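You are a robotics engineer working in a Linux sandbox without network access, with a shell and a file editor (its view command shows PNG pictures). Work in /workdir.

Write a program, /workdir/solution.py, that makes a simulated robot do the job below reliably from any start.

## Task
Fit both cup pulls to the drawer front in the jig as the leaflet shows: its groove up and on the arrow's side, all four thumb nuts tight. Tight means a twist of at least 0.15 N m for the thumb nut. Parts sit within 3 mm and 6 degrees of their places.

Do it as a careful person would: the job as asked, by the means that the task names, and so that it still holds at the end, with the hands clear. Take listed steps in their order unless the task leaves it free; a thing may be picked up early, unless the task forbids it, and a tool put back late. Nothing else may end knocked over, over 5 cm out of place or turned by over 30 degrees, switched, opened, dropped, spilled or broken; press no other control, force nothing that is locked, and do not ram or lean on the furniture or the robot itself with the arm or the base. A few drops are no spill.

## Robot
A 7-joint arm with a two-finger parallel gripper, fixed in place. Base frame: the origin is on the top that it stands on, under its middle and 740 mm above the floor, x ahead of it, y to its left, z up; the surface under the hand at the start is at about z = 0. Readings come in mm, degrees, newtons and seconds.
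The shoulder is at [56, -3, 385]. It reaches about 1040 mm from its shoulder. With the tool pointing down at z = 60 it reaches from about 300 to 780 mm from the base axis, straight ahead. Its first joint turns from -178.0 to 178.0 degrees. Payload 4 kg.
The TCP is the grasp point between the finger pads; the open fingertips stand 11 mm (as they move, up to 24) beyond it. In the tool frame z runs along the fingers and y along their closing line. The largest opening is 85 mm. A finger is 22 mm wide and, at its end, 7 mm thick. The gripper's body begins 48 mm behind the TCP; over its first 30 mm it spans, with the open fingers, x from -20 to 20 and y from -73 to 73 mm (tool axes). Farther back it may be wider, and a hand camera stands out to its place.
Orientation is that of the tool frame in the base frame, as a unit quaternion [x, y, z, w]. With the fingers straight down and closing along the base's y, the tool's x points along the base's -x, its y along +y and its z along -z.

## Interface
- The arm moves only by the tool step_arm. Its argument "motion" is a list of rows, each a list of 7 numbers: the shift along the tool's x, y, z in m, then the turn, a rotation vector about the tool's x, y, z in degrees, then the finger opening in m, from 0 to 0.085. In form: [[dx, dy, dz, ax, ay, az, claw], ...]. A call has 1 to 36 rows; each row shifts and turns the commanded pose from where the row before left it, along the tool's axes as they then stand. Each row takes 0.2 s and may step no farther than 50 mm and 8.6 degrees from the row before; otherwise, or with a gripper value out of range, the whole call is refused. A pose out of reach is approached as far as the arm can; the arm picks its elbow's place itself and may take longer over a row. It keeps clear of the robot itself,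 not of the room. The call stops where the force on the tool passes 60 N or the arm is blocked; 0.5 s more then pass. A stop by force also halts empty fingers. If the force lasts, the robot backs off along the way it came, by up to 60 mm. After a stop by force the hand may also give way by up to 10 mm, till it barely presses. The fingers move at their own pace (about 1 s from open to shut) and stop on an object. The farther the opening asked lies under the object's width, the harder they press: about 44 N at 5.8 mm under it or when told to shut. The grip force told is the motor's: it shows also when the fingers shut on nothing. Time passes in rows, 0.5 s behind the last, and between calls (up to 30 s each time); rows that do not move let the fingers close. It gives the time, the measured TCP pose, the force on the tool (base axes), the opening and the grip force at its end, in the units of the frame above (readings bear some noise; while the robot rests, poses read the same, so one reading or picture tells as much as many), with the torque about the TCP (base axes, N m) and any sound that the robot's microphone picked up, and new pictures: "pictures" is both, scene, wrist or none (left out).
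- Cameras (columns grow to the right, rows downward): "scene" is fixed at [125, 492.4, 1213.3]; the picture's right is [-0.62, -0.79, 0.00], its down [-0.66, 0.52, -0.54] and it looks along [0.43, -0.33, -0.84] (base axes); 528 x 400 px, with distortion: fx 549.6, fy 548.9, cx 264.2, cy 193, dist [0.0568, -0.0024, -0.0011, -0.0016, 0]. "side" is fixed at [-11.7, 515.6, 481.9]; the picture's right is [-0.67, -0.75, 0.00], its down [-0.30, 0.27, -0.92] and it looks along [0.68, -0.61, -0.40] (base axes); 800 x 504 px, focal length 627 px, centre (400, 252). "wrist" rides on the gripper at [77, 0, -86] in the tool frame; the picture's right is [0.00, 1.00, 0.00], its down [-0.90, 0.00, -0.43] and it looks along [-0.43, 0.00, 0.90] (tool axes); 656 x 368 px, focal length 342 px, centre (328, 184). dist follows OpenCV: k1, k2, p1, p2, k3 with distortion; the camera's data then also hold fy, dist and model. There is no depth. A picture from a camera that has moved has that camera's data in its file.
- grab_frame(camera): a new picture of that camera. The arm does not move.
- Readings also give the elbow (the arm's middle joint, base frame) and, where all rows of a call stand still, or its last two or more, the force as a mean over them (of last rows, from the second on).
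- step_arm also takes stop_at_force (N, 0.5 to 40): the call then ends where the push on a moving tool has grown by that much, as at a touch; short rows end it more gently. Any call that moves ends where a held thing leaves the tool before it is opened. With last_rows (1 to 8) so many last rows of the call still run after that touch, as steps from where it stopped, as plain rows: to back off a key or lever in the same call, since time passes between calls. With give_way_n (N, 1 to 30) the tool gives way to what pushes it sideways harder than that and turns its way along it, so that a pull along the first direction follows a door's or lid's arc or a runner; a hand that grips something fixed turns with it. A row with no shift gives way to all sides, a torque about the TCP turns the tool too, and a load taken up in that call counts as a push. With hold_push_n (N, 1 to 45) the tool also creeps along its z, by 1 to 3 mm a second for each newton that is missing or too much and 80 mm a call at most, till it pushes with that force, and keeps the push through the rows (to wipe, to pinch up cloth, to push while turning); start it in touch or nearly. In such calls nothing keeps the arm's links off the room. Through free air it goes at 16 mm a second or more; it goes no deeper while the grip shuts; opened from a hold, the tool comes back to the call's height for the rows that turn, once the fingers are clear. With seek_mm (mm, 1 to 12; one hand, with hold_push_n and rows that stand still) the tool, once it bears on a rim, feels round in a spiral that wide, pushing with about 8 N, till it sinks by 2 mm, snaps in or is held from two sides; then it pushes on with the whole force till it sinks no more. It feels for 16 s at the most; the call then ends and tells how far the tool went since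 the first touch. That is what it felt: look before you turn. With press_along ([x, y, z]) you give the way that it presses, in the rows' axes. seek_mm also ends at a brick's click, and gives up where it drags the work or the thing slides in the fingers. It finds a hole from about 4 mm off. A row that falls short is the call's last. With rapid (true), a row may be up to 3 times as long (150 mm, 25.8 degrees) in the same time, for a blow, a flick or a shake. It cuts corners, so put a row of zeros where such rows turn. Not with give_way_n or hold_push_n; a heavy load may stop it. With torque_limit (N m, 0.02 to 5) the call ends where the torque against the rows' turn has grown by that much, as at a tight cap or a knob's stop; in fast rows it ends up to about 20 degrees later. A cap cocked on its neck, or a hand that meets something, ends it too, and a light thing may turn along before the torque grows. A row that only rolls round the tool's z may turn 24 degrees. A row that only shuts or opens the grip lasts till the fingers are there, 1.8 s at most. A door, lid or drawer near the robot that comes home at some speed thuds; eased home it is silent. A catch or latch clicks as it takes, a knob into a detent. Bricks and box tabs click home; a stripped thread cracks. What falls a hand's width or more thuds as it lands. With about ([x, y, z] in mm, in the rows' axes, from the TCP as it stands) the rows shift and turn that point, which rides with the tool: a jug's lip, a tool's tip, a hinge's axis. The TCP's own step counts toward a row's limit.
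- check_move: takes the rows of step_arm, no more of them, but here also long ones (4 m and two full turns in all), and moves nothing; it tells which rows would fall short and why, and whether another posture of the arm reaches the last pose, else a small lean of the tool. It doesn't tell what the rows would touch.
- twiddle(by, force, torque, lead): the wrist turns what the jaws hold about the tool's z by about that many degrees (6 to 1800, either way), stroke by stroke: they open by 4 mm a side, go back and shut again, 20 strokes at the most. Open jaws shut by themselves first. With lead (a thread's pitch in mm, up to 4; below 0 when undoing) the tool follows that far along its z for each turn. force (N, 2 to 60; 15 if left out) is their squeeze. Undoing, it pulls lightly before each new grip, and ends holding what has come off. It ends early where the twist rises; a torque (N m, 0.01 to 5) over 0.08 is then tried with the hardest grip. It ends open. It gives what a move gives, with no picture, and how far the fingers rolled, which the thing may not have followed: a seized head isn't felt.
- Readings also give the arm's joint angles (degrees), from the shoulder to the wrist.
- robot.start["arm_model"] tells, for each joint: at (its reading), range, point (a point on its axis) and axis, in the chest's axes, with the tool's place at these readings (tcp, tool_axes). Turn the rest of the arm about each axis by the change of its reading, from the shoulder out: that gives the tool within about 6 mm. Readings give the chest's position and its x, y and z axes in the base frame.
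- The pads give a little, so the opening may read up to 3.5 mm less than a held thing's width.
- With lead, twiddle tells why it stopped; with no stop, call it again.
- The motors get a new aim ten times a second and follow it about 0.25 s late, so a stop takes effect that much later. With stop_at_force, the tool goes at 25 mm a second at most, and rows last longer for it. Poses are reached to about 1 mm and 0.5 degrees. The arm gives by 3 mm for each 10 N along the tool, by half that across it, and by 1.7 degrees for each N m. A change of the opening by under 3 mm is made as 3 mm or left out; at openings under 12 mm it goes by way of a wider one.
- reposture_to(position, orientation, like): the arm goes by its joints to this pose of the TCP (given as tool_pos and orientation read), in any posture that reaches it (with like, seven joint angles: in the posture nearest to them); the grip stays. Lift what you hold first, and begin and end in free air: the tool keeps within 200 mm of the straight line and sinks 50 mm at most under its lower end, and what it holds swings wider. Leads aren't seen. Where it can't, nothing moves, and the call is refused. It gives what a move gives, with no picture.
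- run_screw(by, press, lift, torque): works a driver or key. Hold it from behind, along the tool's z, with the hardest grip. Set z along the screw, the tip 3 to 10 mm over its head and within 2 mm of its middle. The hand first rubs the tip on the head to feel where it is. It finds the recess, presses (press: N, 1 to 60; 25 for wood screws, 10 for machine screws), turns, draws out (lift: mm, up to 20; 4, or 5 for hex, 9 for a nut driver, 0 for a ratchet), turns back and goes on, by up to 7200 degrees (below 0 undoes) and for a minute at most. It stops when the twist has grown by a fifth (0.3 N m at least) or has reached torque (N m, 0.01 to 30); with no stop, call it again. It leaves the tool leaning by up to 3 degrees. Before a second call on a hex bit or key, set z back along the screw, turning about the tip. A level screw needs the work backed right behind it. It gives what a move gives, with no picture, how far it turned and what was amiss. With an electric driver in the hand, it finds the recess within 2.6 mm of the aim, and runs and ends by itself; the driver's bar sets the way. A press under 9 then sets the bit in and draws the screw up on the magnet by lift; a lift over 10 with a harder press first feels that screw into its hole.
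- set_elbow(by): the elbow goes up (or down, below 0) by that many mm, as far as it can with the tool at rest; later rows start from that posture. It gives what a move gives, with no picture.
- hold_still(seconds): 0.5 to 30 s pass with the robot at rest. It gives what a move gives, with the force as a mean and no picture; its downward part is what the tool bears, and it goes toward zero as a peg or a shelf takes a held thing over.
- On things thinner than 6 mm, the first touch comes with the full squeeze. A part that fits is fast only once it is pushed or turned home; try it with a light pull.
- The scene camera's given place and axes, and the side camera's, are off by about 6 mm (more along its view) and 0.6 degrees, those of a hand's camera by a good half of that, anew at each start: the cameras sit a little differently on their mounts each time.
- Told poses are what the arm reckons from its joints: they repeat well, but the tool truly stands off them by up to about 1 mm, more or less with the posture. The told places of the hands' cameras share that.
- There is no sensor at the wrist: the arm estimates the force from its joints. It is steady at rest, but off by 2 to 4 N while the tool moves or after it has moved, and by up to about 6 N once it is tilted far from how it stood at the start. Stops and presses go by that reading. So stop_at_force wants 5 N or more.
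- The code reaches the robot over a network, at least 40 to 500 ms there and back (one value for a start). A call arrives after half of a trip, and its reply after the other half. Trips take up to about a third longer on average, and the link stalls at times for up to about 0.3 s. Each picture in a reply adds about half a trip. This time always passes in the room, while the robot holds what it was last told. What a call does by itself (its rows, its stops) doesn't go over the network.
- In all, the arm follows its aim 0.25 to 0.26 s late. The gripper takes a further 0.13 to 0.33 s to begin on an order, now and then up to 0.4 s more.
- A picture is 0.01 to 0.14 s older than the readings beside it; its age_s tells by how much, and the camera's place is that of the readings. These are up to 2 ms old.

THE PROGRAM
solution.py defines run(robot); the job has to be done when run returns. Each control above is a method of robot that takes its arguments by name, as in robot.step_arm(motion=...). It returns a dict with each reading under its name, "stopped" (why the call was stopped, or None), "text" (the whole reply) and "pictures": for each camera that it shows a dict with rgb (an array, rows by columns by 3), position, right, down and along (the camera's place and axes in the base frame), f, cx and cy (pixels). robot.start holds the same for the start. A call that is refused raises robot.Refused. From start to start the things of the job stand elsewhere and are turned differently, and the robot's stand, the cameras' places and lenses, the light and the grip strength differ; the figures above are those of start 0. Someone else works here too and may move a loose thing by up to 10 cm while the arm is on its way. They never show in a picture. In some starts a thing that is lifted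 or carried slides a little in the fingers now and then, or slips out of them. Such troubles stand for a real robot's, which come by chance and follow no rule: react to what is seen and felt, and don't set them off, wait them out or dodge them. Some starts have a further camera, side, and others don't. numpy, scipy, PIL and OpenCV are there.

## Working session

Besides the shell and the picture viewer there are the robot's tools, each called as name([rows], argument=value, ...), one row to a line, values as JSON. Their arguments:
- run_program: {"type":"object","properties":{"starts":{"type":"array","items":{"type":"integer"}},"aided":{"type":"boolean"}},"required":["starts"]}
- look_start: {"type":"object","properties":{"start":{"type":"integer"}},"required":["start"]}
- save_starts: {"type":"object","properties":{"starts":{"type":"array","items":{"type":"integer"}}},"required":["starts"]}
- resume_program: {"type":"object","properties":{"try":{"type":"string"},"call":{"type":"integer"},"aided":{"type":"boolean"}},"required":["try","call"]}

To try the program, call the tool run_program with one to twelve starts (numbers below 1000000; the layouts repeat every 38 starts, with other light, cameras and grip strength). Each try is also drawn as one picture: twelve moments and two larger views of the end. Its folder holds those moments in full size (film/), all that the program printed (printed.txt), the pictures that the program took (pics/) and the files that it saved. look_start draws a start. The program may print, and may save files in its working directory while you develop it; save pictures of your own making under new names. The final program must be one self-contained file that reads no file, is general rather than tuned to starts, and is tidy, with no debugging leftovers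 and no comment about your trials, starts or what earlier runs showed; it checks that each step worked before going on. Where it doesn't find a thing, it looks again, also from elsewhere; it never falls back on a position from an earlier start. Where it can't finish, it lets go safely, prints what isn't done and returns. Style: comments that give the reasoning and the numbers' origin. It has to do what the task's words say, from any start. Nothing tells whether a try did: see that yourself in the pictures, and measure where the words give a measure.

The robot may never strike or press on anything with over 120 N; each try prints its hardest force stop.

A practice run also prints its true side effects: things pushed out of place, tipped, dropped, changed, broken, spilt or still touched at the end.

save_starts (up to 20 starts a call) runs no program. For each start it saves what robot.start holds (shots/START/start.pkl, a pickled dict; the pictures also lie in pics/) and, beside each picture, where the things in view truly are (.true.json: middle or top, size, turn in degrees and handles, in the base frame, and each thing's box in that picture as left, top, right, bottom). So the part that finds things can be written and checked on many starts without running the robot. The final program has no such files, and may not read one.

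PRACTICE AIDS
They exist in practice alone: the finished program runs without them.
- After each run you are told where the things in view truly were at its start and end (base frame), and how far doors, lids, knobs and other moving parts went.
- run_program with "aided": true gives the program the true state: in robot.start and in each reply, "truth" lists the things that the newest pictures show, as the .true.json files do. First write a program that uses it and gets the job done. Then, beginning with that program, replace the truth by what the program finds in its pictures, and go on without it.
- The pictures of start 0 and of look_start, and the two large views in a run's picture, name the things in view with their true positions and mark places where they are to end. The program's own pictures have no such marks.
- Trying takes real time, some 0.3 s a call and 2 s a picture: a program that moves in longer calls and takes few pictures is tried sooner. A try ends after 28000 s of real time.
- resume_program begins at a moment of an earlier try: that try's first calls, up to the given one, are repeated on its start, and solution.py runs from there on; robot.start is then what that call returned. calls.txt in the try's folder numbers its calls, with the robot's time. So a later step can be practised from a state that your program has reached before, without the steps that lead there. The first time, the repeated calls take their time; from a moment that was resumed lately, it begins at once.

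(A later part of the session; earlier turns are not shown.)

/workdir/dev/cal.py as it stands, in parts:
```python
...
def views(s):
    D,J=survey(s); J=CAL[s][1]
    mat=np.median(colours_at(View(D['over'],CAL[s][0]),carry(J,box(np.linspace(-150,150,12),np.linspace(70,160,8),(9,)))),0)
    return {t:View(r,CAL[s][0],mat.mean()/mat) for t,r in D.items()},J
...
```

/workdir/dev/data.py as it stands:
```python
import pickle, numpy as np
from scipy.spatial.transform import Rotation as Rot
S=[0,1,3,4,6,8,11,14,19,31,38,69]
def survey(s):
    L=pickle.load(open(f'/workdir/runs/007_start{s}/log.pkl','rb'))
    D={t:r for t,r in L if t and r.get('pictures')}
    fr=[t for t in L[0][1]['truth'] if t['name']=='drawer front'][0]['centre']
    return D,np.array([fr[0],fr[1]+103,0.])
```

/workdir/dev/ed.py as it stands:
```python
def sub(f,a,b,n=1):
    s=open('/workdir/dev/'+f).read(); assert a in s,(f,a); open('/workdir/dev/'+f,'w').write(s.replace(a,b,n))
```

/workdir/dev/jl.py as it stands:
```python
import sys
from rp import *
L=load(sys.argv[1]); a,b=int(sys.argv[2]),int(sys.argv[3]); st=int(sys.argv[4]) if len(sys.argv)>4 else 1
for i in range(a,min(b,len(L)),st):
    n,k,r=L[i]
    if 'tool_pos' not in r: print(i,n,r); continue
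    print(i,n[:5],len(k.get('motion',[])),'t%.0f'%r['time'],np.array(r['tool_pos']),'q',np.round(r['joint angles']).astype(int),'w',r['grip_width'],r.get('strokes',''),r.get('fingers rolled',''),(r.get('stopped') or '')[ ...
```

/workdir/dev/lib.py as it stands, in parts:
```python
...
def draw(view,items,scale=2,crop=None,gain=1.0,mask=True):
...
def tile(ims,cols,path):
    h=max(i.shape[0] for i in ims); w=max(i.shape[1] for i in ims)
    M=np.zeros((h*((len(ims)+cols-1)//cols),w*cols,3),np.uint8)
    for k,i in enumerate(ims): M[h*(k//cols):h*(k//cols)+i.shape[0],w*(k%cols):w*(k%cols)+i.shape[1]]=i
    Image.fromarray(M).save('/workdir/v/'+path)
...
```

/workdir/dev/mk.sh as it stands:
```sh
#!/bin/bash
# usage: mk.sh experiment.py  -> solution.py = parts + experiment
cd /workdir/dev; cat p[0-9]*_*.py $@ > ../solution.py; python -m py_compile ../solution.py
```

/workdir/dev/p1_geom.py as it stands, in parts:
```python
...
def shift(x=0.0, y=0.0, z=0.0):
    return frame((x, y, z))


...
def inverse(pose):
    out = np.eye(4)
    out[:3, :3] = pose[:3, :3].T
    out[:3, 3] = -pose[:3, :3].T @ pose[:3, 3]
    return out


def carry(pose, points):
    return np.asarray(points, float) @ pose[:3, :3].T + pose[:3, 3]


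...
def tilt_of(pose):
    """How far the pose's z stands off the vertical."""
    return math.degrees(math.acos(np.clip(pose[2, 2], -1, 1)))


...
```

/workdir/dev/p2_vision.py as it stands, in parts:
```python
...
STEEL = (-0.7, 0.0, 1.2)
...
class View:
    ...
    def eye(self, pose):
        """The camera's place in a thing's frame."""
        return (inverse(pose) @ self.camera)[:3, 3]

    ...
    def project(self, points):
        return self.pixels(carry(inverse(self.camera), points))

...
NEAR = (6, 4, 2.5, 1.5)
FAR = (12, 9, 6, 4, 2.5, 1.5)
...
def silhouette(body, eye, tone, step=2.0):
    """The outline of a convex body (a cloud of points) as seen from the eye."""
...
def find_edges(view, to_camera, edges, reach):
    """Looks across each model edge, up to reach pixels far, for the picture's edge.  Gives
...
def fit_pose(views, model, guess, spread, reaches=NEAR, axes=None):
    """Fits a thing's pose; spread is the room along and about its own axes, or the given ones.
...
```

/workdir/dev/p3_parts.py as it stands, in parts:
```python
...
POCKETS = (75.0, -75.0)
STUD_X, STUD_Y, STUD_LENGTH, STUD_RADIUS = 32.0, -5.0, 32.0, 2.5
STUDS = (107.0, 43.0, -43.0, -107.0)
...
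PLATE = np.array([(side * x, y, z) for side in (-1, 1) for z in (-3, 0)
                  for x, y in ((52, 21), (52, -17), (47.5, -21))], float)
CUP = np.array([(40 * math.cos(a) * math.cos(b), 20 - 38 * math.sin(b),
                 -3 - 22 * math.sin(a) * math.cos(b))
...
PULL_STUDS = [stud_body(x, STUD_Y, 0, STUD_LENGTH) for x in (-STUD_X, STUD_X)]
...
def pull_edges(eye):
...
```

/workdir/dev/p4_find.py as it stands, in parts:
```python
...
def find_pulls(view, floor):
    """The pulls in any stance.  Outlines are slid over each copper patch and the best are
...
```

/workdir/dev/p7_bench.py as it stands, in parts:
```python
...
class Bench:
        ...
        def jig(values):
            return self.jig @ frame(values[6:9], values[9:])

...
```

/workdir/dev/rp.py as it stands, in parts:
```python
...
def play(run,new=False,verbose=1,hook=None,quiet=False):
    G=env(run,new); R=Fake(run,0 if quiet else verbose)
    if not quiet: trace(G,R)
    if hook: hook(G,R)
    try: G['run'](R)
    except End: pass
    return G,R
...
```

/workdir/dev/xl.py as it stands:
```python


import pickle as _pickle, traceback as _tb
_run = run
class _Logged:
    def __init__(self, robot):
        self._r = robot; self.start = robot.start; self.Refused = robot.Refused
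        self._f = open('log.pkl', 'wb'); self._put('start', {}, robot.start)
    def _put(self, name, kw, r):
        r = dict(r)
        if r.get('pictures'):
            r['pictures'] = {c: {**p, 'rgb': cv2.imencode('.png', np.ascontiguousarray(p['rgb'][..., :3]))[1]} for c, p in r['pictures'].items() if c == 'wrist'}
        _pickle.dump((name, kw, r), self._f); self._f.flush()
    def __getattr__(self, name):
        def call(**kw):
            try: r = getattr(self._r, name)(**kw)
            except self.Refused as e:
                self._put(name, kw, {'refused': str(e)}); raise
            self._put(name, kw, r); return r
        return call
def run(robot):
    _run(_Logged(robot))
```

View /workdir/v/a.png

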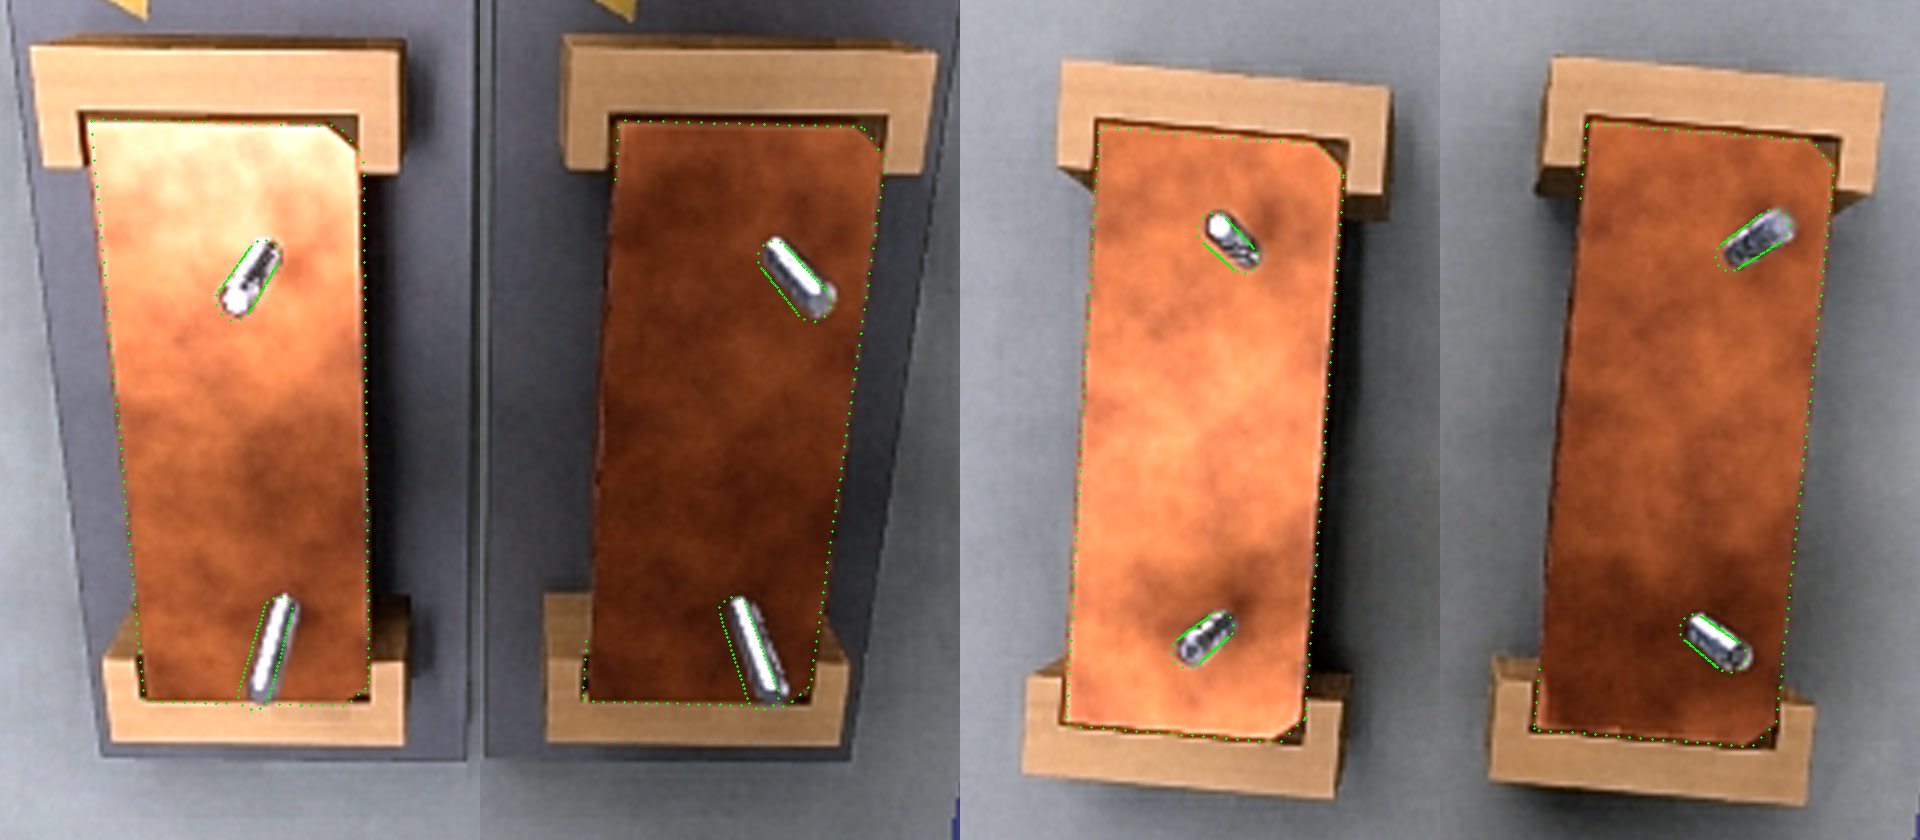

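```bash
cd /workdir/dev; cat > t12.py <<'E'
from cal import *
def plate(eye):
    e=pull_edges(eye); return e[e[:,6]>0]
rows=[]
for s in S:
    V,J=views(s)
    for y in (65,-50):
        vs=[V['pullL'],V['pullR'],V['pulls']]
        g=J@shift(265,y,38)
        p,sh,c=fit_pose(vs,plate,g,(2,2,1,0,0,1),FAR)
        if sh<.6: continue
        r=[*(inverse(g)@p)[:3,3],sh]
        for st in PULL_STUDS:
            q,sh,c=fit_pose(vs,lambda e:silhouette(st,e,STEEL,1),p,(2,2,2,0,0,0),NEAR); r+=[*(inverse(p)@q)[:3,3]]
        # side offsets
        for sel in (lambda e:e[:,1]>20.9,lambda e:e[:,1]<-20.9,lambda e:e[:,0]>51.9,lambda e:e[:,0]<-51.9):
            d=[]
            for v in vs:
                e=plate(v.eye(p)); e=e[sel(e)]
                e,at,n,c=find_edges(v,inverse(v.camera)@p,e,3)
                d+=list((((v.project(carry(p,e[:,:3]))-at)*n).sum(1)*np.linalg.norm(v.eye(p))/v.focal)[c>.06])
            r.append(np.median(d) if d else np.nan)
        rows.append(r)
rows=np.array(rows); print(len(rows)); print(np.nanmedian(rows,0)); print(np.nanstd(rows,0))
E
python t12.py
```

```text
20
[ 0.72 -0.02  0.78  0.78 -0.88 -1.06 -0.57 -0.87 -0.9  -1.61 -0.06 -0.13  0.04  1.8 ]
[0.19 0.44 0.27 0.04 0.28 0.41 1.22 0.17 0.13 0.82 0.05 0.1  0.07 0.26]
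```

```bash
cd /workdir/dev; python - <<'E'
from ed import sub
sub('p3_parts.py','((52, 21), (52, -17), (47.5, -21))','((53, 21), (53, -16.5), (48.5, -21))')
sub('p3_parts.py','32.0, -5.0, 32.0, 2.5','32.0, -6.0, 32.0, 2.5')
E
sed -i 's/51.9/52.9/g' t12.py; python t12.py; cat > t13.py <<'E'
from cal import *
import lib
for s in (0,38,31,69):
    V,J=views(s); vs=[V['pullL'],V['pullR'],V['pulls']]
    q=max(find_pulls(V['pulls'],9),key=tilt_of); best=[]
    for a in (40,41,42,43):
      for d in (22,23,24):
        for y0 in (20,21):
            lib.CUP=np.array([(a*math.cos(u)*math.cos(b),y0-38*math.sin(b),-3-d*math.sin(u)*math.cos(b)) for u in np.linspace(0,math.pi,19) for b in np.linspace(0,1.5,6)])
            p,sh,c=fit_pose(vs,pull_edges,q,(2,2,2,3,3,3),(4,2.5,1.5)); best.append((round(sh,3),a,d,y0,round(tilt_of(p),1),round(carry(p,np.vstack([PLATE,lib.CUP]))[:,2].min()-J[2,3],1)))
    print(s,sorted(best)[::-1][:4])
E
python t13.py
```

```text
20
[-0.11 -0.02  0.68  0.81 -0.01 -0.12 -0.34  0.05  0.05 -0.72 -0.03 -0.11 -0.06 -0.22]
[0.16 0.44 0.25 0.05 0.28 0.18 0.69 0.22 0.16 1.11 0.08 0.09 0.06 0.22]
0 [(np.float64(0.623), 43, 23, 21, 48.6, np.float64(7.1)), (np.float64(0.612), 43, 23, 20, 48.2, np.float64(7.9)), (np.float64(0.607), 43, 22, 21, 48.3, np.float64(7.7)), (np.float64(0.605), 43, 24, 20, 48.3, np.float64(7.5))]
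38 [(np.float64(0.624), 43, 23, 20, 48.1, np.float64(7.8)), (np.float64(0.623), 43, 22, 21, 48.2, np.float64(7.7)), (np.float64(0.608), 43, 24, 20, 48.8, np.float64(7.4)), (np.float64(0.605), 42, 23, 21, 48.7, np.float64(7.8))]
31 [(np.float64(0.661), 40, 22, 21, 27.1, np.float64(9.2)), (np.float64(0.646), 41, 24, 20, 27.7, np.float64(7.9)), (np.float64(0.624), 40, 23, 21, 26.5, np.float64(7.8)), (np.float64(0.608), 41, 23, 20, 28.2, np.float64(8.4))]
69 [(np.float64(0.691), 40, 23, 20, 28.1, np.float64(9.6)), (np.float64(0.689), 42, 23, 20, 27.9, np.float64(9.0)), (np.float64(0.688), 41, 23, 20, 28.0, np.float64(9.2)), (np.float64(0.684), 42, 22, 20, 28.4, np.float64(10.4))]
```

```bash
cd /workdir/dev; grep -n "53, 21\|STUD_X, STUD_Y" p3_parts.py; ls
```

```text
13:STUD_X, STUD_Y, STUD_LENGTH, STUD_RADIUS = 32.0, -6.0, 32.0, 2.5
35:                  for x, y in ((53, 21), (53, -16.5), (48.5, -21))], float)
base.py
cal.pkl
cal.py
data.py
e1.py
e2.py
e3.py
ed.py
gv.py
h1.py
h2.py
h3.py
jl.py
lib.py
mk.sh
mont.py
ortho.py
p1_geom.py
p2_vision.py
p3_parts.py
p4_find.py
p5_arm.py
p6_kinds.py
p7_bench.py
p8_job.py
rp.py
t1.py
t10.py
t11.py
t12.py
t13.py
t2.py
t3.py
t4.py
t5.py
t6.py
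t7.py
t8.py
t9.py
v1.py
x1.py
x2.py
x3.py
x4.py
x5.py
x6.py
xh.py
xl.py
```

```bash
cd /workdir/dev; python - <<'E'
from ed import sub
sub('p3_parts.py','CUP = np.array([(40 * math','CUP = np.array([(42 * math')
E
cat > h4.py <<'E'
from rp import *
from lib import draw,tile
ims=[]
def hook(G,R):
    f=G['Job'].seat_of
    def g(self,place,view):
        o=f(self,place,view); k=place.kind
        if k.name in('washer','thumb nut'):
            tip=G['flat'](*o[:2,3],self.bench.jig[2,3]+86); held=view.tool@G['inverse'](self.bench.held.tool)
            u=view.project(tip[:3,3]); print(R.i,G['fit_pose']([view],G['stud_edges'],tip,(1,1,0,0,0,0))[1:])
            ims.append(draw(view,[(tip,G['stud_edges']),(held,k.edges,(255,0,0))],scale=4,crop=(u[0]-55,u[1]-60,u[0]+55,u[1]+100),mask=False))
        return o
    G['Job'].seat_of=g
try: play('017_start1',hook=hook,quiet=True)
except KeyError: pass
tile(ims,4,'a.png')
E
python h4.py
```

```text
98 (np.float64(0.47058823529411764), np.int64(16))
117 (np.float64(0.8857142857142857), np.int64(31))
135 (np.float64(0.9142857142857143), np.int64(32))
153 (np.float64(0.9428571428571428), np.int64(33))
170 (np.float64(0.4838709677419355), np.int64(15))
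Setback: the thumb nut at +107 mm along the jig hasn't come tight (None).
Setback: a move was stopped (stopped in row 4: the force on the tool changed by as much as was asked; the commanded pose now lies on the row's line, as far along as the tool got).
208 (np.float64(0.5454545454545454), np.int64(18))
Setback: the thumb nut at +43 mm along the jig hasn't come tight (the grip shut on nothing).
Setback: the thumb nut at +43 mm along the jig hasn't come tight (it turns too hard, or the strokes slip, at about 0.26 N m).
Setback: a move was stopped (stopped in row 4: the force on the tool changed by as much as was asked; the commanded pose now lies on the row's line, as far along as the tool got).
251 (np.float64(0.4838709677419355), np.int64(15))
Setback: the thumb nut at -43 mm along the jig isn't on its stud.
```

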